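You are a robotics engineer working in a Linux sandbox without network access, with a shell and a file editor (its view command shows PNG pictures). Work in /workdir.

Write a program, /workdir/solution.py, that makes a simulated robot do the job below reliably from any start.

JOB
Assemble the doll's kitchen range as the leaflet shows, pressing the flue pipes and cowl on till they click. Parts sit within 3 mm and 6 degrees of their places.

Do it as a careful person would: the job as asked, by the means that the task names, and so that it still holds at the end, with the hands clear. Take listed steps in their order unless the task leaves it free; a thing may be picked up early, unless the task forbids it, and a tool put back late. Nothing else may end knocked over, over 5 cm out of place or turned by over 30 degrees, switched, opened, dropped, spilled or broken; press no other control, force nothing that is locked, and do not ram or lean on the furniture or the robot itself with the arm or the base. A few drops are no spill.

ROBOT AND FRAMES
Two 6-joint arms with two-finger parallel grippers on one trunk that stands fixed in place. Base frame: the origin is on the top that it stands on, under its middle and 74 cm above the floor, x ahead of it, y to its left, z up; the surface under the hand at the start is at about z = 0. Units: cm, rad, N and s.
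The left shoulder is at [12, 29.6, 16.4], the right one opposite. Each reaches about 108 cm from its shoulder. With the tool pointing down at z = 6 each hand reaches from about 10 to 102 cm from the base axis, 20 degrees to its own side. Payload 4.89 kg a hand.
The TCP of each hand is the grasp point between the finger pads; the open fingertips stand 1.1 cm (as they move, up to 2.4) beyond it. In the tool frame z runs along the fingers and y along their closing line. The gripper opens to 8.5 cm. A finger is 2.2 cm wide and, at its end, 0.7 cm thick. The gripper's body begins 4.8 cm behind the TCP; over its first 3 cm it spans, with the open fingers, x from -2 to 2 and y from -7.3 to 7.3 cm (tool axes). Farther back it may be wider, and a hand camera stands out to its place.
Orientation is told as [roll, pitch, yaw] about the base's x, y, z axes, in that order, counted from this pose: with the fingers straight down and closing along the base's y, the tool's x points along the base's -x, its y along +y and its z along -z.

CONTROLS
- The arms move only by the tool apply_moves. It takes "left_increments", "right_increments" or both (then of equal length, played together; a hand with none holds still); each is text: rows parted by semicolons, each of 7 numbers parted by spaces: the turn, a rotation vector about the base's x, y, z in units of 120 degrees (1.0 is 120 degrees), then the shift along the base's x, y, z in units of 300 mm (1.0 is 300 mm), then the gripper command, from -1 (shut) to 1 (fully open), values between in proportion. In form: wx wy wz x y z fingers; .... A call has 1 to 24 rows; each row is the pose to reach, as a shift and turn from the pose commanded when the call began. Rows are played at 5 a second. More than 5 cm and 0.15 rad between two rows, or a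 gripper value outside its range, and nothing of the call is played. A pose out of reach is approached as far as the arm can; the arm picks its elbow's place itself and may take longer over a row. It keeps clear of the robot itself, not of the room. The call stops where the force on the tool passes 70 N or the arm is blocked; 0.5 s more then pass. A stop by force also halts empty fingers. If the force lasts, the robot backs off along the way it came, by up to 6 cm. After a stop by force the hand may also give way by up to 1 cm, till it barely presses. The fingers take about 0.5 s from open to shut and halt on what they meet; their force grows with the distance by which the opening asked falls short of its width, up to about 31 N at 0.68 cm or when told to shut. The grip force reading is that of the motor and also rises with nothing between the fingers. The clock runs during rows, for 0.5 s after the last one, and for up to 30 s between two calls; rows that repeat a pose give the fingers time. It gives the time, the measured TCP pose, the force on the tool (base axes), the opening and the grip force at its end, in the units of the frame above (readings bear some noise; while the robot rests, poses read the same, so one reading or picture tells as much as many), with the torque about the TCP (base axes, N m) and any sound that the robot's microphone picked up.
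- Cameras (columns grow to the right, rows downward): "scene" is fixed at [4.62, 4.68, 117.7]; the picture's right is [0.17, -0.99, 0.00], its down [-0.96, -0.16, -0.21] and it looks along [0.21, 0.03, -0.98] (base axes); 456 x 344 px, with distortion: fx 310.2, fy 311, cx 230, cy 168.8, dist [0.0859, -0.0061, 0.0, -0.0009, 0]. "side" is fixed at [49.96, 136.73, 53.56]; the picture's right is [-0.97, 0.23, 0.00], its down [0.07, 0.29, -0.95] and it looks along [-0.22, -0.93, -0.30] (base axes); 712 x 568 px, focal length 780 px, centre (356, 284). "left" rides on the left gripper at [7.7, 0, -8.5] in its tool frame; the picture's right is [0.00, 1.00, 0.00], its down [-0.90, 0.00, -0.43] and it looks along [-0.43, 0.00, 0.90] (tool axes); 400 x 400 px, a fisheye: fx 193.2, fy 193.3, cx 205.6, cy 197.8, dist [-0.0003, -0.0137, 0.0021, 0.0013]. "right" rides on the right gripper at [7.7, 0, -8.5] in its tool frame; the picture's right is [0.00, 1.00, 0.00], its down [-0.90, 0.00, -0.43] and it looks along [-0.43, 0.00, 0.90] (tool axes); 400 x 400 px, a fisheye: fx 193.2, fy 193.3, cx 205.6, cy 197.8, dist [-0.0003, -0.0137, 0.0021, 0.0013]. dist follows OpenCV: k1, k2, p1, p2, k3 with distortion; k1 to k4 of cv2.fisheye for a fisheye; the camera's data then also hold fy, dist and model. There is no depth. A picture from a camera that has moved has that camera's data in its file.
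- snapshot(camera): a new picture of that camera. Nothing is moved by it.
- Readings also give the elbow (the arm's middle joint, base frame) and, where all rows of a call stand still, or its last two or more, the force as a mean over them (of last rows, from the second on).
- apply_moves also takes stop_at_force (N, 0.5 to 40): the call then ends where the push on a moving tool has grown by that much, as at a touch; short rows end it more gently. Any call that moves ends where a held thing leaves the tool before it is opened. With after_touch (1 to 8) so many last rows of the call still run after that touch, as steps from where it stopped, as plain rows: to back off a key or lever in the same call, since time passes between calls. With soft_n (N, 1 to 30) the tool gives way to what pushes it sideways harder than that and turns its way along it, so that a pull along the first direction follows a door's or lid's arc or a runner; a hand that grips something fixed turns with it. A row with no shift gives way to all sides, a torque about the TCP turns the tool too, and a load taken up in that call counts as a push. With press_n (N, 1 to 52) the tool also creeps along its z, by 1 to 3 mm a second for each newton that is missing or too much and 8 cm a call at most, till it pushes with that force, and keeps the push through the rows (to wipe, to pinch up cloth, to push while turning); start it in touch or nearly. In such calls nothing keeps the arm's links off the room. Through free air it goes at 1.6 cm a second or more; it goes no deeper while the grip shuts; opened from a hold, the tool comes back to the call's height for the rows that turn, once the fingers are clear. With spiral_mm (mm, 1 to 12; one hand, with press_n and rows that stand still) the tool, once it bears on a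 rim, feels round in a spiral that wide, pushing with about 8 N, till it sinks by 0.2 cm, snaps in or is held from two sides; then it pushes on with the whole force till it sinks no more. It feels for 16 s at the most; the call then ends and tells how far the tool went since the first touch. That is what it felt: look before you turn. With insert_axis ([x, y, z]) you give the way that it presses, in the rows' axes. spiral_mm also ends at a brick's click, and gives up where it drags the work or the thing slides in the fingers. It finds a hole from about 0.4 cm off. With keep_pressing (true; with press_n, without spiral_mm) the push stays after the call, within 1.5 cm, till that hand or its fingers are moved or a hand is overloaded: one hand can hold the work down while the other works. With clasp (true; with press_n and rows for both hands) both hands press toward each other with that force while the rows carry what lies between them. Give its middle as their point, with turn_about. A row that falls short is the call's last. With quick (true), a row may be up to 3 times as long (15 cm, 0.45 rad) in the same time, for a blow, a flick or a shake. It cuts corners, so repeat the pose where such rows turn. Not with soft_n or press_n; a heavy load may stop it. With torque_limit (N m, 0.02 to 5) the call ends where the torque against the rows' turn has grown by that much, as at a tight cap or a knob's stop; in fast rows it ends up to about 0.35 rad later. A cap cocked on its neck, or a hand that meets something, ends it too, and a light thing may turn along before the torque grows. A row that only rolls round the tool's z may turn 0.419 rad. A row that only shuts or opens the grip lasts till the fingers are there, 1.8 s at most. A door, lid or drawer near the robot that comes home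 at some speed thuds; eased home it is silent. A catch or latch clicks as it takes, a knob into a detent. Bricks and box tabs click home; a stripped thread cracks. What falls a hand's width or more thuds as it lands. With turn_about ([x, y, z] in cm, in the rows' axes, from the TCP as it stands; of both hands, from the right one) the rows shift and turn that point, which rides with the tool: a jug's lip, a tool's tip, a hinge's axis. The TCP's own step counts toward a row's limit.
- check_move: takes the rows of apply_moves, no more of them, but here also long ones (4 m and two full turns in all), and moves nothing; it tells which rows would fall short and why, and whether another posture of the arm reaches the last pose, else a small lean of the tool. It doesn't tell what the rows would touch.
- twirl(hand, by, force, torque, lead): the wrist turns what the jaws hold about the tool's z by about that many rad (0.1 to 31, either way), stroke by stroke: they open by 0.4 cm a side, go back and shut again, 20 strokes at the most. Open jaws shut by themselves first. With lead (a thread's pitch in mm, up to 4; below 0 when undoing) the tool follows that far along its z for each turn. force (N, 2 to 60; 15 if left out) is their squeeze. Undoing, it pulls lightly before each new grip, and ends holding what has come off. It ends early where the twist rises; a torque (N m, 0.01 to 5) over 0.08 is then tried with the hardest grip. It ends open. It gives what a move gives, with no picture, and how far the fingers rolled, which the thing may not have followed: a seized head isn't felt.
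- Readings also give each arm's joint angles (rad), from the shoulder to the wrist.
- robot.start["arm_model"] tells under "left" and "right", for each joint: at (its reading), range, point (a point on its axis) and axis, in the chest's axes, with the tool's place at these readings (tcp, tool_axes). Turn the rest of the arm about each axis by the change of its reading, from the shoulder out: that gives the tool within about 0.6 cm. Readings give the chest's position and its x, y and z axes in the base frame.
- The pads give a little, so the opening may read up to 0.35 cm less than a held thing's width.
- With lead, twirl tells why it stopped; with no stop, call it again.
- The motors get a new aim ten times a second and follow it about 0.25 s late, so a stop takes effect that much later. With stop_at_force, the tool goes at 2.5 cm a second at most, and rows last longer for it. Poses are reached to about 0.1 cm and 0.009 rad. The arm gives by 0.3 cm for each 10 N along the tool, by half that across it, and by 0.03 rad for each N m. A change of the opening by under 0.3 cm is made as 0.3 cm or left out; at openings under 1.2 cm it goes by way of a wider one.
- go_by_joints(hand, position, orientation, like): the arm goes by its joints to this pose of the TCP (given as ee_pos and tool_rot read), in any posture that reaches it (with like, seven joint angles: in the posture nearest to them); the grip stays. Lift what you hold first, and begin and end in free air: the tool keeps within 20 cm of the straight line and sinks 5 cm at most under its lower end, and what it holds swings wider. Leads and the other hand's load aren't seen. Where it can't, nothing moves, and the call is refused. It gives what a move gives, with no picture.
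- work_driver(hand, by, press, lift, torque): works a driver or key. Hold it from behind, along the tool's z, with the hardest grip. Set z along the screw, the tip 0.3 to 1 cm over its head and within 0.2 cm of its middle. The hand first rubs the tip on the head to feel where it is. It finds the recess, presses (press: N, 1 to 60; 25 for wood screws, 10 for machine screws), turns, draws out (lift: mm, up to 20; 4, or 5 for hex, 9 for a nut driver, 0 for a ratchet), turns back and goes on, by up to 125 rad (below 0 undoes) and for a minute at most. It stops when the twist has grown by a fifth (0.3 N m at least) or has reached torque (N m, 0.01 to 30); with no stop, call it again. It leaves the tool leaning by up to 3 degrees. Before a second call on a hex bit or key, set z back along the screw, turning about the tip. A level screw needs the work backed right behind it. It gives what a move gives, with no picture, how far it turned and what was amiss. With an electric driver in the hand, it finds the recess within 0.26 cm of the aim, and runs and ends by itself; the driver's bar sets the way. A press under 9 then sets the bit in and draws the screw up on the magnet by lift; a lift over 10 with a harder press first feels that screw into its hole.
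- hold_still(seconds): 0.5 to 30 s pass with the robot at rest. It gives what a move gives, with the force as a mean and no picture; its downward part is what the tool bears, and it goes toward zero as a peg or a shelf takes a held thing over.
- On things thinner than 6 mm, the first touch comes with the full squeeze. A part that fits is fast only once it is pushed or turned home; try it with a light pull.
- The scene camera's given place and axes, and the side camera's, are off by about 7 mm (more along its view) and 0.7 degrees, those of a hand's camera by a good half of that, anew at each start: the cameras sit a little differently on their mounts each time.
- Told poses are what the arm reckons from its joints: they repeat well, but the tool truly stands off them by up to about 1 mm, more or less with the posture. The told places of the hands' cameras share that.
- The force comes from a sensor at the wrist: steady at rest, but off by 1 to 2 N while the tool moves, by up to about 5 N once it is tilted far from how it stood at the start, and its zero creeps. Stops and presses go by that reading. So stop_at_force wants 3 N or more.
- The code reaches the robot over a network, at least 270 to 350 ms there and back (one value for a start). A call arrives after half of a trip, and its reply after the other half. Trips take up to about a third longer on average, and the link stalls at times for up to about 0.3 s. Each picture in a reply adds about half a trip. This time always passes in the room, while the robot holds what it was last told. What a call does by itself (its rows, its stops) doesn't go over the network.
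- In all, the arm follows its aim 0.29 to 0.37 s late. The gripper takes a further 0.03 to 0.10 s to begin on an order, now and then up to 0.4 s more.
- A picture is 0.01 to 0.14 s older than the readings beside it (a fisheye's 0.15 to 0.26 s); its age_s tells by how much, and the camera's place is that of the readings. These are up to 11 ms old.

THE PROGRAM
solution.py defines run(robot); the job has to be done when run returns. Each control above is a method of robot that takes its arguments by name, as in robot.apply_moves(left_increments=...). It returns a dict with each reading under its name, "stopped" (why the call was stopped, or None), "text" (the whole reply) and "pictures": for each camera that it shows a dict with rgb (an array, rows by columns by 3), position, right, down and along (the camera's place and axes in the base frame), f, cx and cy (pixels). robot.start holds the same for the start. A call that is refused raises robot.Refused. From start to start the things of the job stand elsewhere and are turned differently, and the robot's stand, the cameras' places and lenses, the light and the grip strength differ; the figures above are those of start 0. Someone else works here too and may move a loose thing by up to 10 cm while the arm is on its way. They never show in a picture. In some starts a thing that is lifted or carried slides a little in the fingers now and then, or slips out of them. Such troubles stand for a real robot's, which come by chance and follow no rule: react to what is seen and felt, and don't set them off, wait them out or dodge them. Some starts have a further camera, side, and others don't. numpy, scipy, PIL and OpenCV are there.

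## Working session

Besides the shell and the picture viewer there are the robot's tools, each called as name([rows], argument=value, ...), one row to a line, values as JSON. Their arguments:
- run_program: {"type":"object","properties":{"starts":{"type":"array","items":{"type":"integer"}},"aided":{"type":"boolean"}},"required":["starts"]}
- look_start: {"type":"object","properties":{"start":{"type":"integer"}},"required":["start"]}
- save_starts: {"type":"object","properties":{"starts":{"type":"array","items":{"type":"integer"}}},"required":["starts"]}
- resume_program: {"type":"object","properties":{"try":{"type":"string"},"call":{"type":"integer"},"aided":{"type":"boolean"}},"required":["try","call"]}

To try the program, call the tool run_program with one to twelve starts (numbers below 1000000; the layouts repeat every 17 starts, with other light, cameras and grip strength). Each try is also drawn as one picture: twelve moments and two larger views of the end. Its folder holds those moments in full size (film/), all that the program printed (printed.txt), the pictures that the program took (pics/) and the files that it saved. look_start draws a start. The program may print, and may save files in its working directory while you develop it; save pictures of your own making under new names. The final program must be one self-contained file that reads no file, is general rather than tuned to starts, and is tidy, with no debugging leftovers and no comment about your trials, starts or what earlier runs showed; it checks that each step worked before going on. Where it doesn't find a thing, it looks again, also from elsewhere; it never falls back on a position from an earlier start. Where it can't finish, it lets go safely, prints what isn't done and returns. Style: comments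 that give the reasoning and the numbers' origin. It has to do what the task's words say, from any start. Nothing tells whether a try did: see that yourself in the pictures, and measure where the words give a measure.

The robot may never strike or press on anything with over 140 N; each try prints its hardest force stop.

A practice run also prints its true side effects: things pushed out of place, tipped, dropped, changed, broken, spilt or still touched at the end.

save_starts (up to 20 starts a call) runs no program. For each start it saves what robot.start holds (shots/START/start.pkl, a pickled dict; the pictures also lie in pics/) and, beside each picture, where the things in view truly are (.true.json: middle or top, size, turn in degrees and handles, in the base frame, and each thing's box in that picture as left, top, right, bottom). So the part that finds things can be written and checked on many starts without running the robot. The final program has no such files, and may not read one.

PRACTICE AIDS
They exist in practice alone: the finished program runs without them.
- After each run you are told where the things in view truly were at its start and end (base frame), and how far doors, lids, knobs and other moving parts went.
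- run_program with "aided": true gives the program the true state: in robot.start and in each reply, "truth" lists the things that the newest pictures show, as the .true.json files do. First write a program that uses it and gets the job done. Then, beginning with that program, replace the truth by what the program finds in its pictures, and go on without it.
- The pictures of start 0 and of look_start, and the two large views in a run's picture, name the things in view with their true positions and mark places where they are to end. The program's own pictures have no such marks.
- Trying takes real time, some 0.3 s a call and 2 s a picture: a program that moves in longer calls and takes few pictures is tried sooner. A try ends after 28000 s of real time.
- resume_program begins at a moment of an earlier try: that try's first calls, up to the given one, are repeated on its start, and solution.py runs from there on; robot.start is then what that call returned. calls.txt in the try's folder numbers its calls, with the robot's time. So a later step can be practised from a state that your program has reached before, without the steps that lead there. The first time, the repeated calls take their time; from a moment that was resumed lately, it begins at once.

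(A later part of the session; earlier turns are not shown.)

```bash
cd /workdir && cat src/55_world.py src/60_sight.py
```

```text
# --------------------------------------------------------------------------
# What is known of where things are.
# --------------------------------------------------------------------------

@lru_cache(maxsize=None)
def hull_of(part):
    """A part's convex hull, about its middle of mass."""
    shape = part.shape
    cloud = np.random.default_rng(0).uniform(shape.low, shape.high, (20000, 3))
    return ConvexHull(shape.skin - cloud[shape.distance(cloud) < 0].mean(axis=0))


def mass_height(part, rotations):
    """How high a part's middle of mass is above a flat top, for rotations (..., 3, 3)."""
    hull = hull_of(part)
    return (-rotations[..., 2, :] @ hull.points[hull.vertices].T).max(axis=-1)


@lru_cache(maxsize=None)
def rests(part):
    """The ways in which a part can lie on a flat top, as rotations, upright first.
    It lies steadily where no tilt of 12 degrees would lower its middle."""
    tilts = np.array([about(about(Z, a) @ X, 12) for a in range(0, 360, 3)])
    found = []
    for *down, depth in sorted(hull_of(part).equations, key=lambda face: (face[2] > -0.999, -face[3])):
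        if any(np.dot(down, t[:3, :3] @ rest[2]) < -0.9 for rest in found for t in part.turns):
            continue
        if part.order == ROUND:
            down = (np.hypot(*down[:2]), 0, down[2])
        rest = swing(down, -Z)
        if mass_height(part, tilts @ rest).min() > -depth - 0.003:
            found.append(rest)
    return found


def tippings(part, rest):
    """Rotations from which a part that is let go falls back into a rest, with 15 degrees to spare."""
    for axis in (X, -X, Y, -Y):
        tipped = np.array([about(axis, a) @ rest for a in range(0, 95, 5)])
        highest = np.argmax(np.diff(mass_height(part, tipped), append=0) < 0)
        if highest > 5:
            yield tipped[highest - 3]


def headings(part, rest):
    """A rest turned about the vertical, in steps that move the part's rim by about a centimetre."""
    span = 360 / part.order if abs(rest[2, 2]) > 0.99 else 360
    return [about(Z, a) @ rest for a in np.linspace(0, span, int(span * part.shape.radius / 55) + 1, endpoint=False)]


class World:
    def __init__(self):
        self.range = None  # the range's pose; it is fixed on the board, but the board can slide
        self.loose = {}  # the parts that lie about, with their poses
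        self.fitted = {}  # the parts in the range, with their poses in it
        self.met = set()  # the names of the parts that have been seen so far

    def fixed(self):
        furniture = [(shape, np.eye(4)) for shape in (TABLE, ROOM, MAST, *FEET)]
        if self.range is None:
            return furniture
        return (furniture + [(shape, self.range) for shape in (BOARD, RANGE, LEAFLET, *FIXTURES)]
                + [(part.shape, self.range @ at) for part, at in self.fitted.items()])

    def things(self, *but):
        """Everything but the given shapes."""
        things = self.fixed() + [(part.shape, at) for part, at in self.loose.items()]
        return [thing for thing in things if thing[0] not in but]

    def place_range(self, at):
        """Takes a measured pose of the range, less the tilt and height that are the arm's own error."""
        level = swing(at[:3, 2], Z) @ at[:3, :3]
        x, y, _ = apply(at, RANGE.centre) - level @ RANGE.centre
        self.range = pose([x, y, BOARD_TOP], level)

    def holder_of(self, part, at):
        """The holder in which a part stands at a pose, if any."""
        foot = apply(inverse(self.range) @ at, part.shape.solids[0].at[:3, 3])
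        return next((holder for holder in HOLDERS if part.is_door and abs(at[2, 0]) < 0.2
                     and np.all(np.abs(foot - holder.centre)[:2] < (0.5, 2))), None)

    def propped_poses(self, part):
        """A door that lies flat can't be taken by its faces. It can when it stands on the plinth on the
        side that is far from its knob, leaning by the knob on a side wall, its top beyond the wall's end."""
        if not part.is_door:
            return []
        knob_head = np.array(part.pinches[0].point)
        lean = np.degrees(np.arctan2(0.85, part.shape.high[1] - knob_head[1]))
        rotation = about(X, -lean) @ np.column_stack([-Y, -Z, X])
        skin = part.shape.skin @ rotation.T
        at = pose([2.35 - knob_head[2], -6.2 - skin[:, 1].max(), PLINTH - skin[:, 2].min()], rotation)
        return [self.range @ pose(rotation=about(Z, a)) @ at for a in (0, 180)]

    def is_propped(self, part, at):
        return any(np.all(np.less(gap(at, propped), (1, 12))) for propped in self.propped_poses(part))

    def way_out(self, part, at):
        """Up, and for a propped door also away from the range's corner."""
        corner = np.sign(apply(inverse(self.range) @ at, part.shape.centre)) * (0.5, 0.5, 0)
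        return unit(Z + self.is_propped(part, at) * self.range[:3, :3] @ corner)

    def ground(self, points):
        """Height of the table, the board, the plinth or the fitted hob under each point."""
        heights = np.zeros(len(points))
        if self.range is None:
            return heights
        tops = [(BOARD, self.range), (RANGE, self.range)] + [(p.shape, self.range @ at) for p, at in self.fitted.items() if p.name == "hob"]
        for shape, at in tops:
            box = shape.solids[0]
            local = apply(inverse(at @ box.at), points)
            heights[np.all(np.abs(local[:, :2]) < box.half[:2], axis=1) & (local[:, 2] > -4.5)] = (at @ box.at)[2, 3] + box.half[2]
        return heights

    def laid(self, shape, rotation, point):
        """The pose of a shape that is let down at a point until it touches."""
        at = pose(point - rotation @ shape.centre, rotation)
        skin = apply(at, shape.skin)
        return shifted(at, Z * (self.ground(skin * (1, 1, 0) + point[2] * Z) - skin[:, 2]).max())

    def tilts(self, shape, point, step):
        """A part that lies across the edge of the board or plinth may lean away from it."""
        ring = np.array([about(Z, a) @ X for a in range(0, 360, 10)])
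        heights = self.ground(point + shape.radius * ring)
        if not 0.5 < np.ptp(heights) < 3:
            return [np.eye(3)]
        return [about(cross(heights @ ring, Z), a) for a in range(0, 52, step)]

    def leanings(self, shape, rotation, point):
        """The tilts at which it lies lowest there, as poses."""
        poses = [self.laid(shape, tilt @ rotation, point) for tilt in self.tilts(shape, point, 2)]
        heights = np.array([apply(at, shape.centre)[2] for at in poses])
        return [poses[i] for i in np.flatnonzero(heights == ndimage.minimum_filter1d(heights, 9))]


# --------------------------------------------------------------------------
# Measuring: a shape's edges are drawn into the pictures, and its pose is
# moved until they lie on the edges that are seen there.
# --------------------------------------------------------------------------

def first_hits(things, eye, rays):
    """Depth and paint of the nearest thing along each unit ray."""
    depths, paints = np.full(len(rays), np.inf), np.full(len(rays), "", dtype="U8")
    for shape, at in things:
        ahead = apply(at, shape.centre) - eye
        near = np.flatnonzero(ahead @ ahead - np.maximum(rays @ ahead, 0) ** 2 < shape.radius ** 2)
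        if len(near):
            depth, member = shape.cast(apply(inverse(at), eye), rays[near] @ at[:3, :3])
            nearer = depth < depths[near]
            depths[near[nearer]], paints[near[nearer]] = depth[nearer], shape.paints[member[nearer]]
    return depths, paints


class Picture:
    """A new picture of a hand's camera, with the robot as it stood."""

    def __init__(self, arm):
        data = arm.robot.snapshot(camera=arm.name)["pictures"][arm.name]
        self.arm, self.tool = arm, arm.tool
        self.hand = hand_shape(round(arm.width, 1))
        self.robot = np.vstack([arm.balls(arm.tool, WIDE)[:32], arm.other.balls(arm.other.tool, WIDE), POLE[3:]])
        self.focal, self.centre = np.array([data["f"], data["fy"]]), np.array([data["cx"], data["cy"]])
        self.lens = [*np.array(data["dist"])[::-1], 1.0]
        self.image = cv2.GaussianBlur(data["rgb"].astype(np.float32), (0, 0), 0.6)
        self.grain = 1 + 3 * np.median(np.linalg.norm(np.diff(self.image[60:220, 80:320], axis=0), axis=2))
        self.paints = None  # worked out when parts are sought in it

    @property
    def camera(self):
        return self.tool @ self.arm.mount

    @property
    def eye(self):
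        return self.camera[:3, 3]

    def pixels(self, points):
        local = apply(inverse(self.camera), points)
        radius = np.maximum(np.hypot(local[..., 0], local[..., 1]), 1e-9)
        off_axis = np.arctan2(radius, local[..., 2])
        scale = off_axis * np.polyval(self.lens, off_axis ** 2) / radius
        return local[..., :2] * scale[..., None] * self.focal + self.centre

    def rays(self, pixels):
        flat = (pixels - self.centre) / self.focal
        off_axis = radius = np.maximum(np.linalg.norm(flat, axis=1), 1e-9)
        for _ in range(3):
            off_axis = radius / np.polyval(self.lens, off_axis ** 2)
        return np.column_stack([flat * (np.sin(off_axis) / radius)[:, None], np.cos(off_axis)]) @ self.camera[:3, :3].T

    def in_field(self, pixels):
        """Within the lens's circle, and above the rows that the hand's body fills."""
        return (np.linalg.norm(pixels - self.centre, axis=-1) < 200) & np.all((pixels > 4) & (pixels < [395, 330]), axis=-1)

    def behind_arms(self, rays, depths):
        ahead = self.robot[:, :3] - self.eye
        along = rays @ ahead.T
        return np.any((along > 0) & (along < depths[:, None])
                      & ((ahead ** 2).sum(axis=1) - along ** 2 < self.robot[:, 3] ** 2), axis=1)

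    def shows(self, point, things):
        rays, depths = unit([point - self.eye]), np.array([np.linalg.norm(point - self.eye)])
        return (self.in_field(self.pixels(point)) and not self.behind_arms(rays, depths)[0]
                and first_hits([*things, (self.hand, self.tool)], self.eye, rays)[0][0] > depths[0] - 1)

    def outline(self, shape, at, things):
        """The edge points that should be seen: where they are, the step of one pixel
        across each edge, and how plain it is: 0 a crease, 1 a change of paint, 2 the silhouette."""
        points, tangents = shape.edges(apply(inverse(at), self.eye))
        kept = np.abs(shape.distance(points)) < 0.02
        points, tangents = apply(at, points[kept]), tangents[kept] @ at[:3, :3].T
        depths = np.linalg.norm(points - self.eye, axis=1)
        rays = (points - self.eye) / depths[:, None]
        across = np.cross(rays, tangents)
        kept = (self.in_field(self.pixels(points)) & (np.linalg.norm(across, axis=1) > 0.25)
                & (first_hits([(shape, at)], self.eye, rays)[0] > depths - 0.03) & ~self.behind_arms(rays, depths))
        points, depths = points[kept], depths[kept]
        steps = unit(across[kept]) * (depths / self.focal[0])[:, None]
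        # Within 2.5 pixels of something in front, that thing's edge would be taken for this one.
        kept, sides = np.ones(len(points), bool), []
        for sign in (-1, 1):
            kept &= first_hits(things, self.eye, unit(points + 2.5 * sign * steps - self.eye))[0] > depths - 0.25
            kept &= first_hits([(self.hand, self.tool)], self.eye, unit(points + 3 * sign * steps - self.eye))[0] > 50
            eye, rays = apply(inverse(at), self.eye), unit(points + 0.6 * sign * steps - self.eye) @ at[:3, :3]
            depth, member = shape.cast(eye, rays)
            paint, depth = np.where(np.isfinite(depth), shape.paints[member], ""), np.minimum(depth, 100)
            sides.append((paint, depth, shape.normals(eye + rays * depth[:, None], member)))
        (paint_a, depth_a, normal_a), (paint_b, depth_b, normal_b) = sides
        plain = (paint_a != paint_b) * (1 + ((paint_a == "") | (paint_b == "")))
        creased = (paint_a != "") & (((normal_a * normal_b).sum(axis=1) < 0.8) | (np.abs(depth_a - depth_b) > 0.5))
        kept &= (plain > 0) | creased
        return points[kept], steps[kept], plain[kept]

    def edges_beside(self, points, steps, reach):
        """For each point, how many steps off the likeliest edge lies, and how sure that edge is (0 to 1)."""
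        pixels = self.pixels(points)
        across = self.pixels(points + steps) - pixels
        offsets = np.arange(-reach - 1, reach + 1.01, 0.5)
        line = pixels[:, None] + offsets[:, None] * across[:, None]
        profile = sum(cv2.remap(self.image, (line + aside * across[:, None, ::-1] * [1, -1]).astype(np.float32),
                                None, cv2.INTER_CUBIC) for aside in (-1.2, 0, 1.2)) / 3
        slope = np.linalg.norm(profile[:, 2:] - profile[:, :-2], axis=2)
        before, here, after = slope[:, :-2], slope[:, 1:-1], slope[:, 2:]
        merit = (here >= np.maximum(before, after)) * here ** 0.7 * np.exp(-0.5 * (offsets[2:-2] / (0.6 * reach)) ** 2)
        best = np.arange(len(points)), merit.argmax(axis=1)
        before, here, after = before[best], here[best], after[best]
        peak = 0.25 * np.clip((before - after) / np.minimum(before - 2 * here + after, -1e-6), -1, 1)
        return offsets[2:-2][best[1]] + peak, (merit[best] > 0) * here ** 2 / (here ** 2 + self.grain ** 2)


def leeway(shifts, degrees, axes=np.eye(3), pivot=(0, 0, 0)):
    """What is known of a pose beforehand, as weights: it is so many cm and degrees
    off along these axes, and turns about a pivot that is given from its middle."""
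    spreads = np.concatenate([np.ones(3) * shifts, np.ones(3) * np.radians(degrees)])
    frame = np.block([[axes, 0 * axes], [np.cross(pivot, axes.T).T, axes]])
    return frame @ np.diag(spreads ** -2.0) @ frame.T


# Told poses are off by up to 1 mm with the posture, so no one picture counts for more than this.
POSTURE = np.linalg.inv(leeway(0.03, 0.15))


def fit(shape, guess, known, pictures, things, reaches=(4, 3, 2, 2), calibrate=None):
    """The pose that matches the pictures' edges, and the share of its outline that is found
    there. With an arm to calibrate, the place of that arm's camera is fitted along with it."""
    at, found, prior = guess, [], np.zeros((12, 12))
    prior[:6, :6], prior[6:, 6:] = known, leeway(0.4, 0.6) if calibrate else leeway(1e-4, 1e-4)
    for reach in reaches:
        centre, found, views = apply(at, shape.centre), [], []
        for picture in pictures:
            points, steps, plain = picture.outline(shape, at, things)
            if np.count_nonzero(plain) < 5:
                continue
            misses, sure = picture.edges_beside(points, steps, reach)
            found.append((sure * np.exp(-0.5 * misses ** 2))[plain > 0])
            normals, axes = steps / (steps ** 2).sum(axis=1)[:, None], picture.tool[:3, :3]
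            lever = np.cross(axes.T, centre - picture.eye).T
            # Faint edges count once the plain ones are close.
            views.append((np.hstack([normals, np.cross(points - centre, normals)]), misses,
                          sure * (plain >= min(2, reach - 3)),
                          np.hstack([np.eye(6), -np.block([[axes, lever], [0 * axes, axes]])])))
        back = np.concatenate([twist(at, guess, shape.centre),
                               twist(calibrate.mount, MOUNT, np.zeros(3)) if calibrate else np.zeros(6)])
        change = np.zeros(12)
        for width in (2 * reach, reach, 0.6 * reach - 0.5, 0.6 * reach - 0.5):
            weights, pull = prior.copy(), prior @ back
            for slopes, misses, sure, chain in views:
                # Edges are good to 0.3 pixels, and about three neighbours share their error.
                trust = sure / (3 * 0.3 ** 2) / (1 + ((misses - slopes @ chain @ change) / width) ** 2) ** 2
                own = slopes.T @ (slopes * trust[:, None])
                softened = chain.T @ np.linalg.inv(np.eye(6) + own @ POSTURE)
                weights += softened @ own @ chain
                pull += softened @ slopes.T @ (trust * misses)
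            change = np.linalg.solve(weights, pull)
        at = twisted(at, change[:6], shape.centre)
        if calibrate:
            calibrate.mount = twisted(calibrate.mount, change[6:], np.zeros(3))
    return at, float(np.concatenate(found).mean()) if found else 0.0
```

```bash
cd /workdir && cat src/65_find.py src/70_plan.py
```

```text
# --------------------------------------------------------------------------
# Finding: each pixel is likened to the kit's paints, and drawings of a part,
# in every way that it can lie, are matched to the patches of its paint.
# --------------------------------------------------------------------------

# Mean and spread of each paint's tone, beside that of the table in the same
# light: the logarithms of brightness, of red over blue and of green over both.
TONES = {"table": ((0, 0, 0), (0.07, 0.02, 0.01)), "board": ((-0.23, 0.2, 0.04), (0.08, 0.02, 0.01)),
         "black": ((-1, -0.08, -0.02), (0.27, 0.07, 0.02)), "coal": ((-1.25, 0.15, -0.07), (0.27, 0.18, 0.04)),
         "silver": ((-0.2, -0.07, -0.01), (0.4, 0.06, 0.02)), "loaf": ((-0.46, 0.85, 0.08), (0.12, 0.1, 0.03)),
         "cream": ((0.02, 0.09, 0.03), (0.15, 0.04, 0.015)), "brass": ((-0.75, 1, 0.28), (0.35, 0.33, 0.1)),
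         "copper": ((-0.7, 0.85, -0.05), (0.55, 0.35, 0.05)), "blue": ((-0.66, -0.64, 0), (0.25, 0.17, 0.03)),
         "lining": ((-1, 1.1, -0.08), (0.7, 0.45, 0.07)),
         "green": ((-1.3, -0.12, 0.3), (0.5, 0.1, 0.1)), "slate": ((-0.7, -0.03, -0.02), (0.25, 0.1, 0.03))}
PAINTS = list(TONES)[2:]
GROUNDS = {"table": 3, "board": 3, "slate": 3, "black": 10}  # what parts may lie on, and how much likelier it is than a part
ANY, SEEN = len(PAINTS), len(PAINTS) + 1  # two more layers of a picture's paints
SEARCHED = ((-6, 54), (-58, 58))  # the table between the robot's bases, the leaflet and its edges


def tone_of(colours):
    return np.log(colours + 8) @ np.float32([[1 / 3, 1, -0.5], [1 / 3, 0, 1], [1 / 3, -1, -0.5]])


def local_median(tone, counted, window):
    """The other pixels are set to the lowest and the highest value in turn, which doesn't sway it."""
    scale, level = np.float32([80, 200, 400]), np.median(tone[counted | ~counted.any()], axis=0)
    others = (np.cumsum(~counted).reshape(400, 400, 1) % 2) * 255
    coded = np.clip(np.where(counted[..., None], (tone - level) * scale + 128.5, others), 0, 255)
    return (cv2.medianBlur(np.uint8(coded), window) - np.float32(128)) / scale + level


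def tones(picture, world):
    """The picture's tones with the light taken out, and masks of where each kind of bare ground would be seen."""
    pixels = np.stack(np.meshgrid(*[np.arange(0.5, 400, 2)] * 2), axis=-1).reshape(-1, 2)
    rays = picture.rays(pixels)
    depths, paints = first_hits([*world.fixed(), (picture.hand, picture.tool)], picture.eye, rays)
    paints[~picture.in_field(pixels) | picture.behind_arms(rays, depths)] = ""
    if world.range is None:
        paints[paints == "table"] = "board"
    masks = {ground: cv2.resize(np.uint8(paints == ground).reshape(200, 200), (400, 400), interpolation=cv2.INTER_NEAREST)
             for ground in GROUNDS}
    tone = tone_of(picture.image)
    light = tone - masks["board"][..., None] * np.float32(TONES["board"][0])
    pale = cv2.erode(masks["table"] + masks["board"], np.ones((5, 5))) > 0
    rough = local_median(light, pale, 201)
    if world.range is not None:
        # Then over 10 cm, with dark pixels counted a quarter: the hob would fill most of that.
        counted = pale & ((light - rough)[..., 0] > -0.4) | pale & (np.arange(400) % 4 == 0)
        rough = local_median(light, counted, int(5 * picture.focal[0] / (picture.eye[2] + 2)) * 2 + 1)
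    return tone - rough, masks


def paint_layers(picture, world):
    """For each pixel how like each paint it is, how unlike the ground, and whether it is seen."""
    if picture.paints is None:
        tone, masks = tones(picture, world)

        def density(mean, spread):
            return (1 + (((tone - np.float32(mean)) / np.float32(spread)) ** 2).sum(axis=-1) / 6) ** -4.5 / np.prod(spread)

        ground = 1e-9
        for name, mask in masks.items():
            mean, spread = TONES[name]
            shadow = density(np.add(mean, (-0.3, 0, 0)), np.multiply(spread, (2, 1.5, 1.5)))
            ground = ground + cv2.dilate(mask, np.ones((5, 5))) * GROUNDS[name] * (density(mean, spread) + shadow / 6)
        each = np.dstack([density(*TONES[paint]) for paint in PAINTS])
        best = each.max(axis=-1, keepdims=True)
        painted = best / (best + ground[..., None])
        layers = np.dstack([painted * np.sqrt(each / best), painted, np.ones((400, 400))])
        picture.paints = np.uint8(255 * layers * cv2.erode(sum(masks.values()), np.ones((5, 5)))[..., None])
    return picture.paints


def layers_at(picture, world, points):
    column, row = np.moveaxis(np.clip(picture.pixels(points).round().astype(int), 0, 399), -1, 0)
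    return paint_layers(picture, world)[row, column].astype(np.float32) / 255


class Patch:
    """The paints about a point of a picture, on a grid that suits a shape's size."""

    def __init__(self, picture, world, shape, middle, slide):
        self.shape, self.eye, self.slide = shape, picture.eye, slide
        cells = np.stack(np.meshgrid(*[np.arange(-18 - slide, 19 + slide)] * 2), axis=-1)
        self.grid = middle + (shape.radius + 0.4) / 17 * cells @ swing(Z, middle - self.eye)[:, :2].T
        self.layers = layers_at(picture, world, self.grid)
        self.rays = unit(self.grid[slide:slide + 37, slide:slide + 37].reshape(-1, 3) - self.eye)

    def match(self, at):
        """Slides a drawing of the shape over the patch. Gives the best share of pixels that agree,
        among those in the drawing and the painted ones just outside it, and where that is."""
        paints = first_hits([(self.shape, at)], self.eye, self.rays)[1].reshape(37, 37)

        def overlap(layer, mask):
            return cv2.matchTemplate(np.ascontiguousarray(self.layers[..., layer]), np.float32(mask), cv2.TM_CCORR)

        inside = paints != ""
        filled = ndimage.binary_fill_holes(inside)
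        ring = ndimage.binary_dilation(filled, iterations=3) & ~filled
        agree = sum(overlap(PAINTS.index(paint), paints == paint) for paint in np.unique(paints[inside]))
        share = agree / (0.7 * overlap(SEEN, inside) + 0.3 * inside.sum() + overlap(ANY, ring) + 1)
        row, column = np.unravel_index(share.argmax(), share.shape)
        return share.max(), self.grid[row + 18, column + 18]


def sighted(world, shape, rotation, eye, point):
    """The pose of a shape that lies on the line of sight through a point."""
    for _ in range(2):
        at = world.laid(shape, rotation, point)
        point = eye + (point - eye) * (apply(at, shape.centre)[2] - eye[2]) / (point[2] - eye[2])
    return world.laid(shape, rotation, point)


def showing(pictures, point, things):
    """The pictures that show a point, the nearest first."""
    pictures = [p for p in pictures if np.linalg.norm(p.eye - point) < 42 and p.shows(point, things)]
    return sorted(pictures, key=lambda p: np.linalg.norm(p.eye - point))


def paint_map(pictures, world):
    """The paints as from above, at 0.4 cm a cell; near pictures count most."""
    grid = np.stack(np.meshgrid(*(np.arange(*span, 0.4) for span in SEARCHED), [1.6], indexing="ij"), axis=-1)[:, :, 0]
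    total = sum(layers_at(p, world, grid) * (30 / np.linalg.norm(grid - p.eye, axis=-1, keepdims=True)) ** 10
                for p in pictures)
    return grid, total / (total[..., SEEN:] + 0.02)


def spots(shape, grid, layers):
    """Where there are patches of a shape's main paint that have about its size."""
    paint = layers[..., PAINTS.index(shape.paints[0])]
    heat = ndimage.gaussian_filter(paint, shape.radius) - 0.7 * ndimage.gaussian_filter(paint, 2.5 * shape.radius)
    peaks = (heat == ndimage.maximum_filter(heat, 7)) & (heat > 0.2 * heat.max()) & (heat > 0.02)
    return grid[peaks][np.argsort(-heat[peaks])[:12]]


def settle(part, guess, pictures, world, reaches=(4, 3, 2, 2)):
    """Fits a loose part. Where that comes near to a way in which it can lie, it does lie so."""
    things, part = world.things(part.shape), part.plain
    shape = part.shape
    at, found = fit(shape, guess, leeway((0.5, 0.5, 0.15), (6, 6, 15)), pictures, things, reaches)
    lying = []
    for rest in rests(part):
        down = min(((at @ spin)[:3, :3] @ -rest[2] for spin in part.turns), key=lambda d: d[2])
        if down[2] < -0.5:
            lying += world.leanings(shape, swing(down, -Z) @ at[:3, :3], apply(at, shape.centre))
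    guess = min(lying, key=lambda p: gap(p, at)[1], default=None)
    if guess is None or gap(guess, at)[1] > 35:
        return at, found
    slack = 0.5 if len(world.tilts(shape, apply(at, shape.centre), 30)) == 1 else 2
    snapped = fit(shape, guess, leeway((0.3, 0.3, 0.04), (slack, slack, 8)), pictures, things, (3, 2))
    return snapped if snapped[1] > found - 0.1 else (at, found)


def spun(part, at, pictures):
    """Turns a round part about its axis to where its wires stand out most from what lies beside them."""
    if not part.wires:
        return at
    marks = np.vstack([apply(rod.at, spread(rod.half[2], 0.1)[:, None] * Z) for rod in part.wires])
    spins = [pose(rotation=about(Z, a)) for a in range(0, 360, 2)]
    points, score = np.array([apply(at @ spin, marks) for spin in spins]), np.zeros(len(spins))
    for picture in pictures:
        away = (points - picture.eye).reshape(-1, 3)
        front = first_hits([(part.plain.shape, at), (picture.hand, picture.tool)], picture.eye, unit(away))[0]
        seen = (front > np.linalg.norm(away, axis=1)).reshape(len(spins), -1)
        tone = tone_of(cv2.remap(picture.image, np.float32(picture.pixels(points)), None, cv2.INTER_LINEAR))
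        odd = (tone - ndimage.median_filter(tone, (25, 1, 1), mode="wrap")) / (0.1, 0.1, 0.02)
        score += (np.minimum(np.linalg.norm(odd, axis=2), 4) * seen).sum(axis=1) / np.linalg.norm(away[0]) ** 2
    return at @ spins[ndimage.gaussian_filter1d(score, 1, mode="wrap").argmax()]


def merit(part, at, found, pictures, world):
    """How well a pose explains the pictures' paints and edges, from 0 to 1. Some
    parts look much the same upside down, and few do lie so: that counts for less."""
    shape = part.plain.shape
    paint = np.mean([Patch(p, world, shape, apply(at, shape.centre), 1).match(at)[0] for p in pictures])
    usual = at[2, 2] > 0.6 or part.is_door or "pipe" in part.name
    skin = apply(at, shape.skin)
    lies = abs((skin[:, 2] - world.ground(skin)).min()) < 0.3
    return paint * (0.3 + 0.7 * found) * (1 if usual else 0.85) * (1 if lies else 0.75)


def recognise(part, point, pictures, world):
    """The merit and pose of a part, if it is the thing that lies at about this point."""
    plain, shape, pictures = part.plain, part.plain.shape, showing(pictures, point, world.fixed())[:3]
    if not pictures:
        return 0.0, None
    patch, tries = Patch(pictures[0], world, shape, point, 12), []
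    for rest, tilt in itertools.product(rests(plain), world.tilts(shape, point, 14)):
        matches = [(*patch.match(sighted(world, shape, tilt @ rotation, patch.eye, point)), tilt @ rotation)
                   for rotation in headings(plain, rest)]
        shares = np.array([match[0] for match in matches])
        peaks = np.flatnonzero(shares == ndimage.maximum_filter1d(shares, 3, mode="wrap"))
        tries += [(*matches[i], rest is rests(plain)[0]) for i in peaks[np.argsort(-shares[peaks])[:4]]]
    tries.sort(key=lambda t: -t[0])
    results = [(0.0, None)]
    for share, where, rotation, _ in [t for t in tries if t[3]][:2] + [t for t in tries if not t[3]][:4]:
        if share > max(0.2, 0.7 * tries[0][0]):
            at, found = settle(part, sighted(world, shape, rotation, patch.eye, where), pictures, world)
            results.append((merit(part, at, found, pictures, world), at))
    return max(results, key=lambda r: r[0])


def find_range(pictures, world):
    """The range's rough pose: it is the only green thing on the table, and it faces the robot."""
    grid, layers = paint_map(pictures, world)
    heat = ndimage.gaussian_filter(layers[..., PAINTS.index("green")], 10)
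    point = grid.reshape(-1, 3)[heat.argmax()]
    picture = min(pictures, key=lambda p: np.linalg.norm(p.eye - point))
    height = BOARD_TOP + RANGE.centre[2]

    def at_height(p):
        return picture.eye + (p - picture.eye) * (height - picture.eye[2]) / (p[2] - picture.eye[2])

    def standing(p, yaw):
        return pose(at_height(p) - about(Z, yaw) @ RANGE.centre, about(Z, yaw))

    patch = Patch(picture, world, RANGE, at_height(point), 12)
    share, where, yaw = max(((*patch.match(standing(point, yaw)), yaw) for yaw in range(-40, 41, 5)), key=lambda t: t[0])
    for p in pictures:
        p.paints = None  # they were worked out without the board
    return standing(where, yaw) if share > 0.4 else None


def in_holder(part, guess, pictures, world, least_yellow):
    """The merit and pose of a door, if it stands at about this pose or the other way round. Its faces
    then look like the board, so its edges tell, and the yellow of its knob which way it faces."""
    shape, middle = part.shape, apply(guess, part.shape.solids[0].at[:3, 3])
    views = showing(pictures, middle + Z, world.fixed())[:4]

    def yellowness(at):
        spot, total = apply(at, part.pinches[0].point), 0
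        for p in views:
            if shape.paints[shape.cast(apply(inverse(at), p.eye), unit([spot - p.eye]) @ at[:3, :3])[1][0]] == "brass":
                ring = np.array([swing(Z, spot - p.eye) @ about(Z, a) @ X for a in range(0, 360, 45)])
                pixels = np.float32(p.pixels(spot + np.array([0.2 * ring, 0.9 * ring])))
                inner, outer = tone_of(cv2.remap(p.image, pixels, None, cv2.INTER_LINEAR)) @ (0, 1, 3)
                total += np.percentile(inner, 75) - np.median(outer) - 0.25
        return total

    guess = max(guess, turned(guess, about(Z, 180), middle), key=yellowness)
    at, found = fit(shape, guess, leeway((0.1, 0.2, 0.03), (0.5, 1.5, 0.7)), views, world.things(shape), (3, 3, 2, 2))
    return (found, at) if views and yellowness(at) > least_yellow else (0.0, None)


def identify(parts, pictures, world):
    """Enters the parts that the pictures show. Parts of one paint can pass
    for each other, so the places are shared out for the best sum of merits."""
    grid, layers = paint_map(pictures, world)
    places, claims = [], {}
    for row, part in enumerate(parts):
        results = [recognise(part, point, pictures, world) for point in spots(part.shape, grid, layers)]
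        results += [in_holder(part, world.range @ pose(holder.centre * (1, 1, 0)), pictures, world, 0.2)
                    for holder, slot in HOLDERS.items() if part.is_door and 0 < slot - 2 * part.shape.high[1] < 0.5]
        for score, at in results:
            if score > 0.2:
                middle = apply(at, part.shape.centre)
                column = next((i for i, p in enumerate(places) if np.linalg.norm(p - middle) < 1.6), len(places))
                places[column:column + 1] = [middle]
                claims[row, column] = max(claims.get((row, column), (0, None)), (score, at), key=lambda r: r[0])
    merits = np.array([[claims.get((row, column), [0])[0] for column in range(len(places))] for row in range(len(parts))])
    for row, column in sorted(zip(*linear_sum_assignment(-merits ** 2)), key=lambda pair: -merits[pair]):
        others = [(part.shape, at) for part, at in world.loose.items()]
        if merits[row, column] and distances(others, places[column][None], 2)[0] > 0.9:
            world.loose[parts[row]] = claims[row, column][1]
            world.met.add(parts[row].name)




# --------------------------------------------------------------------------
# Planning: a grasp has to suit both the place where a part lies and the place
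# where it goes. Where none does, the part is put down and taken anew.
# --------------------------------------------------------------------------

HOVER = 4.0  # the hand stops so far above a grasp to look
GAPE = 0.6  # the jaws open by so much to let go


class Grasp:
    """The tool's pose in a part's frame."""

    def __init__(self, part, pinch, lean, flip, bite):
        depth, aside, cost = bite
        y, z = flip * pinch.axis, about(pinch.axis, lean) @ (X if pinch.axis[2] else -Z)
        x = cross(y, z)
        self.part, self.pinch, self.cost = part, pinch, pinch.cost + cost
        self.tool = pose(pinch.point + z * (depth - finger_tip(pinch.width)) + x * aside, np.column_stack([x, y, z]))
        self.tips = np.array([(1.1 * s, (pinch.width / 2 + 0.68) * t, finger_tip(pinch.width), 1) for s in (-1, 1) for t in (-1, 1)])
        self.opening = max(pinch.width + GAPE, 1.3)  # under 1.2 cm the jaws would go by way of a wider one

    def hand(self, wider):
        return hand_shape(round(self.pinch.width + wider, 1))

    @cached_property
    def fits(self):
        return (is_clear([(self.part.plain.shape, np.eye(4))], self.hand(0.25), self.tool, 0.04)
                and is_clear([(self.part.shape, np.eye(4))], self.hand(self.pinch.room), self.tool, 0.1))


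@lru_cache(maxsize=None)
def grasps(part):
    return [Grasp(part, pinch, lean, flip, bite) for pinch in part.pinches
            for lean, flip, bite in itertools.product(range(0, 360, 15), (1, -1), BITES)]


def way_back(tool, out=Z):
    """The open hand comes and goes as nearly along a direction as its pads let it."""
    return unit(out - (out @ tool[:3, 1]) * tool[:3, 1])


class Berth:
    """A place where a part is taken or left: a pose on the ground, or else its seat."""

    def __init__(self, part, world, at=None):
        self.part, self.world, self.at = part, world, at
        self.out = Z if at is None else world.way_out(part, at)
        # What is measured along with the part may come nearer than what is known from other pictures.
        things = world.things(part.shape)
        apart = [other.shape for other in world.loose] + [s for s in FIXTURES if at is None or s is not world.holder_of(part, at)]
        self.fixed, self.loose = ([thing for thing in things if (thing[0] in apart) == loose] for loose in (False, True))
        self.walls = [thing for thing in things if thing[0] is RANGE and at is not None]
        self.poses, self.lean, self.is_roomy, self.pose_for = map(
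            lru_cache(maxsize=None), (self.poses, self.lean, self.is_roomy, self.pose_for))

    def poses(self, pinch):
        """The part's pose in each of the turns that make no difference to it."""
        at = self.world.range @ self.part.let_go(pinch) if self.at is None else self.at
        return at @ np.array(self.part.turns)

    def lean(self, grasp):
        """The cost of the tool's lean in each of them, if the wrist and the fingertips are above the ground."""
        tools = self.poses(grasp.pinch) @ grasp.tool
        degrees = np.degrees(np.arccos(np.clip(-tools[:, 2, 2], -1, 1)))
        possible = degrees < (50 if self.at is None else 62)
        if possible.any():
            tips = (grasp.tips @ tools.transpose(0, 2, 1))[..., :3].reshape(-1, 3)
            possible &= (tips[:, 2] - self.world.ground(tips)).reshape(len(tools), -1).min(axis=1) > 0.08
        return np.where(possible, (degrees / 35) ** 2, np.inf)

    def ways(self, grasp, tool):
        """The ways of the open and the shut hand, as offsets from a pose."""
        out, travel = self.out, HOVER
        if self.at is None:
            out, travel = self.world.range[:3, :3] @ self.part.out, self.part.travel - grasp.pinch.short + self.part.lead
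        return np.outer((0, 0.6, 1.5, HOVER), way_back(tool, self.out)), np.outer((0, 0.3, 0.6, 1), travel * out)

    def is_roomy(self, grasp, index):
        at = self.poses(grasp.pinch)[index]
        tool = at @ grasp.tool
        wider = grasp.opening - grasp.pinch.width if self.at is None else grasp.pinch.room
        for way, hand, own in zip(self.ways(grasp, tool), (grasp.hand(wider), grasp.hand(0)), ([(self.part.plain.shape, at)], [])):
            for offset in way:
                if not all(is_clear(things, hand, shifted(tool, offset), margin)
                           for things, margin in ((self.fixed, 0.08), (self.loose, 0.3), (self.walls, 0.15), (own, 0.08))):
                    return False
        return True

    def pose_for(self, arm, grasp):
        """The turn of the part in which an arm can best use a grasp here, or None."""
        options, poses = [], self.poses(grasp.pinch)
        for index in np.flatnonzero(np.isfinite(self.lean(grasp))):
            q = arm.kinematics.solve(poses[index] @ grasp.tool, 0.15)
            if q is not None:
                options.append((self.lean(grasp)[index] + abs(q[4] - np.pi / 2) + 0.1 * abs(q[5] - arm.joints[5]), index))
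        for _, index in sorted(options):
            tool = poses[index] @ grasp.tool
            ends = [tool] + [shifted(tool, way[-1]) for way in self.ways(grasp, tool)]
            if (grasp.fits and self.is_roomy(grasp, index)
                    and all(can_stand(arm, end, WIDE, self.fixed + self.loose) for end in ends)):
                return poses[index]
        return None


@dataclass
class Move:
    arm: Arm
    grasp: Grasp
    start: np.ndarray  # the part's poses at both ends, in the range's frame, since the board can slide
    end: np.ndarray
    final: bool
    cost: float
    held: np.ndarray = None  # its pose in the tool frame when it was gripped, or last seen to have slid


def transfer(a, b, arms, shunned=()):
    """The cheapest move between two berths. The first arm is preferred, as it is out already."""
    usable = [grasp for grasp in grasps(a.part) if np.isfinite(a.lean(grasp).min())]
    options = [(grasp.cost + a.lean(grasp).min() + b.lean(grasp).min() + 0.4 * rank + 1.5 * shunned.count(grasp), arm, grasp)
               for grasp in usable for rank, arm in enumerate(arms)]
    for cost, arm, grasp in sorted(options, key=lambda option: option[0]):
        if np.isfinite(cost) and b.pose_for(arm, grasp) is not None and a.pose_for(arm, grasp) is not None:
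            start, end = (inverse(a.world.range) @ berth.pose_for(arm, grasp) for berth in (a, b))
            return Move(arm, grasp, start, end, b.at is None, cost)
    return None


def walls_for(part, world):
    return [thing for thing in world.things(part.shape) if thing[0] not in (BOARD, TABLE)]


def free_spots(part, world):
    """The roomiest places on the board behind the range, where both arms reach from all sides."""
    points = apply(world.range, [(x, y, 1) for x in range(9, 19) for y in range(-20, 21)])
    space = distances(walls_for(part, world), points, 12) - 0.08 * np.abs(points[:, 1])
    best = points[space.argmax()]
    return [best, points[np.argmax(space - 20 * (np.linalg.norm(points - best, axis=1) < 8))]]


def plan_move(part, world, arms, shunned=()):
    """The next move of a part on its way to its seat, or None where it can't be taken."""
    here, seat = Berth(part, world, world.loose[part]), Berth(part, world)
    move = transfer(here, seat, arms, shunned)
    if move or not transfer(here, here, arms):
        return move
    # A stop is a pose in which the part stays, with the poses from which it may be let fall into that.
    stops = [(Berth(part, world, at), []) for at in world.propped_poses(part) if is_clear(here.loose, part.shape, at, 0.5)]
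    for spot, rest in itertools.product(free_spots(part, world), rests(part.plain)):
        for heading in (about(Z, a) for a in range(0, 360 // part.order if abs(rest[2, 2]) > 0.99 else 360, 45)):
            stops.append((Berth(part, world, world.laid(part.shape, heading @ rest, spot)),
                          [world.laid(part.shape, heading @ tipped, spot) for tipped in tippings(part.plain, rest)]))
    goals = [seat]
    for _ in range(3):  # backwards from the seat, by one more stop each time
        nearer, routes = [], []
        for stop, falls in stops:
            onward = next(filter(None, (transfer(stop, goal, arms) for goal in goals)), None) if len(routes) < 3 else None
            if onward:
                nearer.append((stop, falls))
                move = transfer(here, stop, arms, shunned)
                routes += [(move.cost + onward.cost, move)] if move else []
        if routes:
            return min(routes, key=lambda route: route[0])[1]
        falling = [Berth(part, world, at) for _, falls in nearer for at in falls]
        move = next(filter(None, (transfer(here, fall, arms, shunned) for fall in falling)), None)
        if move:
            return move
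        goals = [stop for stop, _ in nearer][:10] + falling[:10]
        stops = [each for each in stops if all(each[0] is not stop for stop, _ in nearer)]
    return None


def shoves(part, world, arms):
    """Ways to push a part that can't be taken to where it has more room, the best first:
    the arm, the pose of its shut fingers behind the part, and their shift from there."""
    at, shape, walls = world.loose[part], part.plain.shape, walls_for(part, world)
    middle, skin, first = apply(at, shape.centre), apply(at, shape.skin), room(walls, shape, at, 0.5)
    hand, options = hand_shape(0.0), []
    for bearing in range(0, 360, 15):
        way = about(Z, bearing) @ X
        for distance in np.arange(0.5, 6.1, 0.5):
            if (room(walls, shape, shifted(at, distance * way), 0.5) < first - 0.1
                    or np.any(world.ground(skin + distance * way) > np.maximum(skin[:, 2], world.ground(skin)) + 0.2)):
                break
            if distance in (2, 4, 6):
                options.append((0.1 * distance - distances(walls, (middle + distance * way)[None], 12)[0], bearing, distance))
    leans = [np.eye(3)] + [about(about(Z, a) @ X, b) for b in (25, 45) for a in range(0, 360, 45)]
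    for (_, bearing, distance), lean, roll in itertools.product(sorted(options), leans, (90, -90, 0, 180)):
        way, axes = about(Z, bearing) @ X, lean @ about(Z, bearing + roll) @ DOWN
        tips = np.array([(1.1 * s, 0.68 * t, finger_tip(0)) for s in (-1, 1) for t in (-1, 1)]) @ axes.T
        for behind in np.arange(1.5, shape.radius + 3, 0.4):
            foot = (middle - behind * way - tips.mean(axis=0)) * (1, 1, 0)
            ground = max(world.ground(foot + tips * (1, 1, 0) + s * way + middle[2] * Z).max() for s in (0, distance + 1))
            tool = pose(foot + (ground + 0.2 - tips[:, 2].min()) * Z, axes)
            if all(is_clear([(shape, at)], hand, shifted(tool, up * Z), 0.3) for up in (0, 1.5)):
                break
        ends = [shifted(tool, offset) for offset in (HOVER * Z, 1.5 * Z, *np.outer((0, 0.3, 0.6, 1), (distance + 0.5) * way))]
        if all(is_clear(walls, hand, end, 0.2) for end in ends):
            yield from ((arm, tool, (distance + 0.5) * way) for arm in arms
                        if all(can_stand(arm, end, 0, world.things()) for end in ends[::5]))
```

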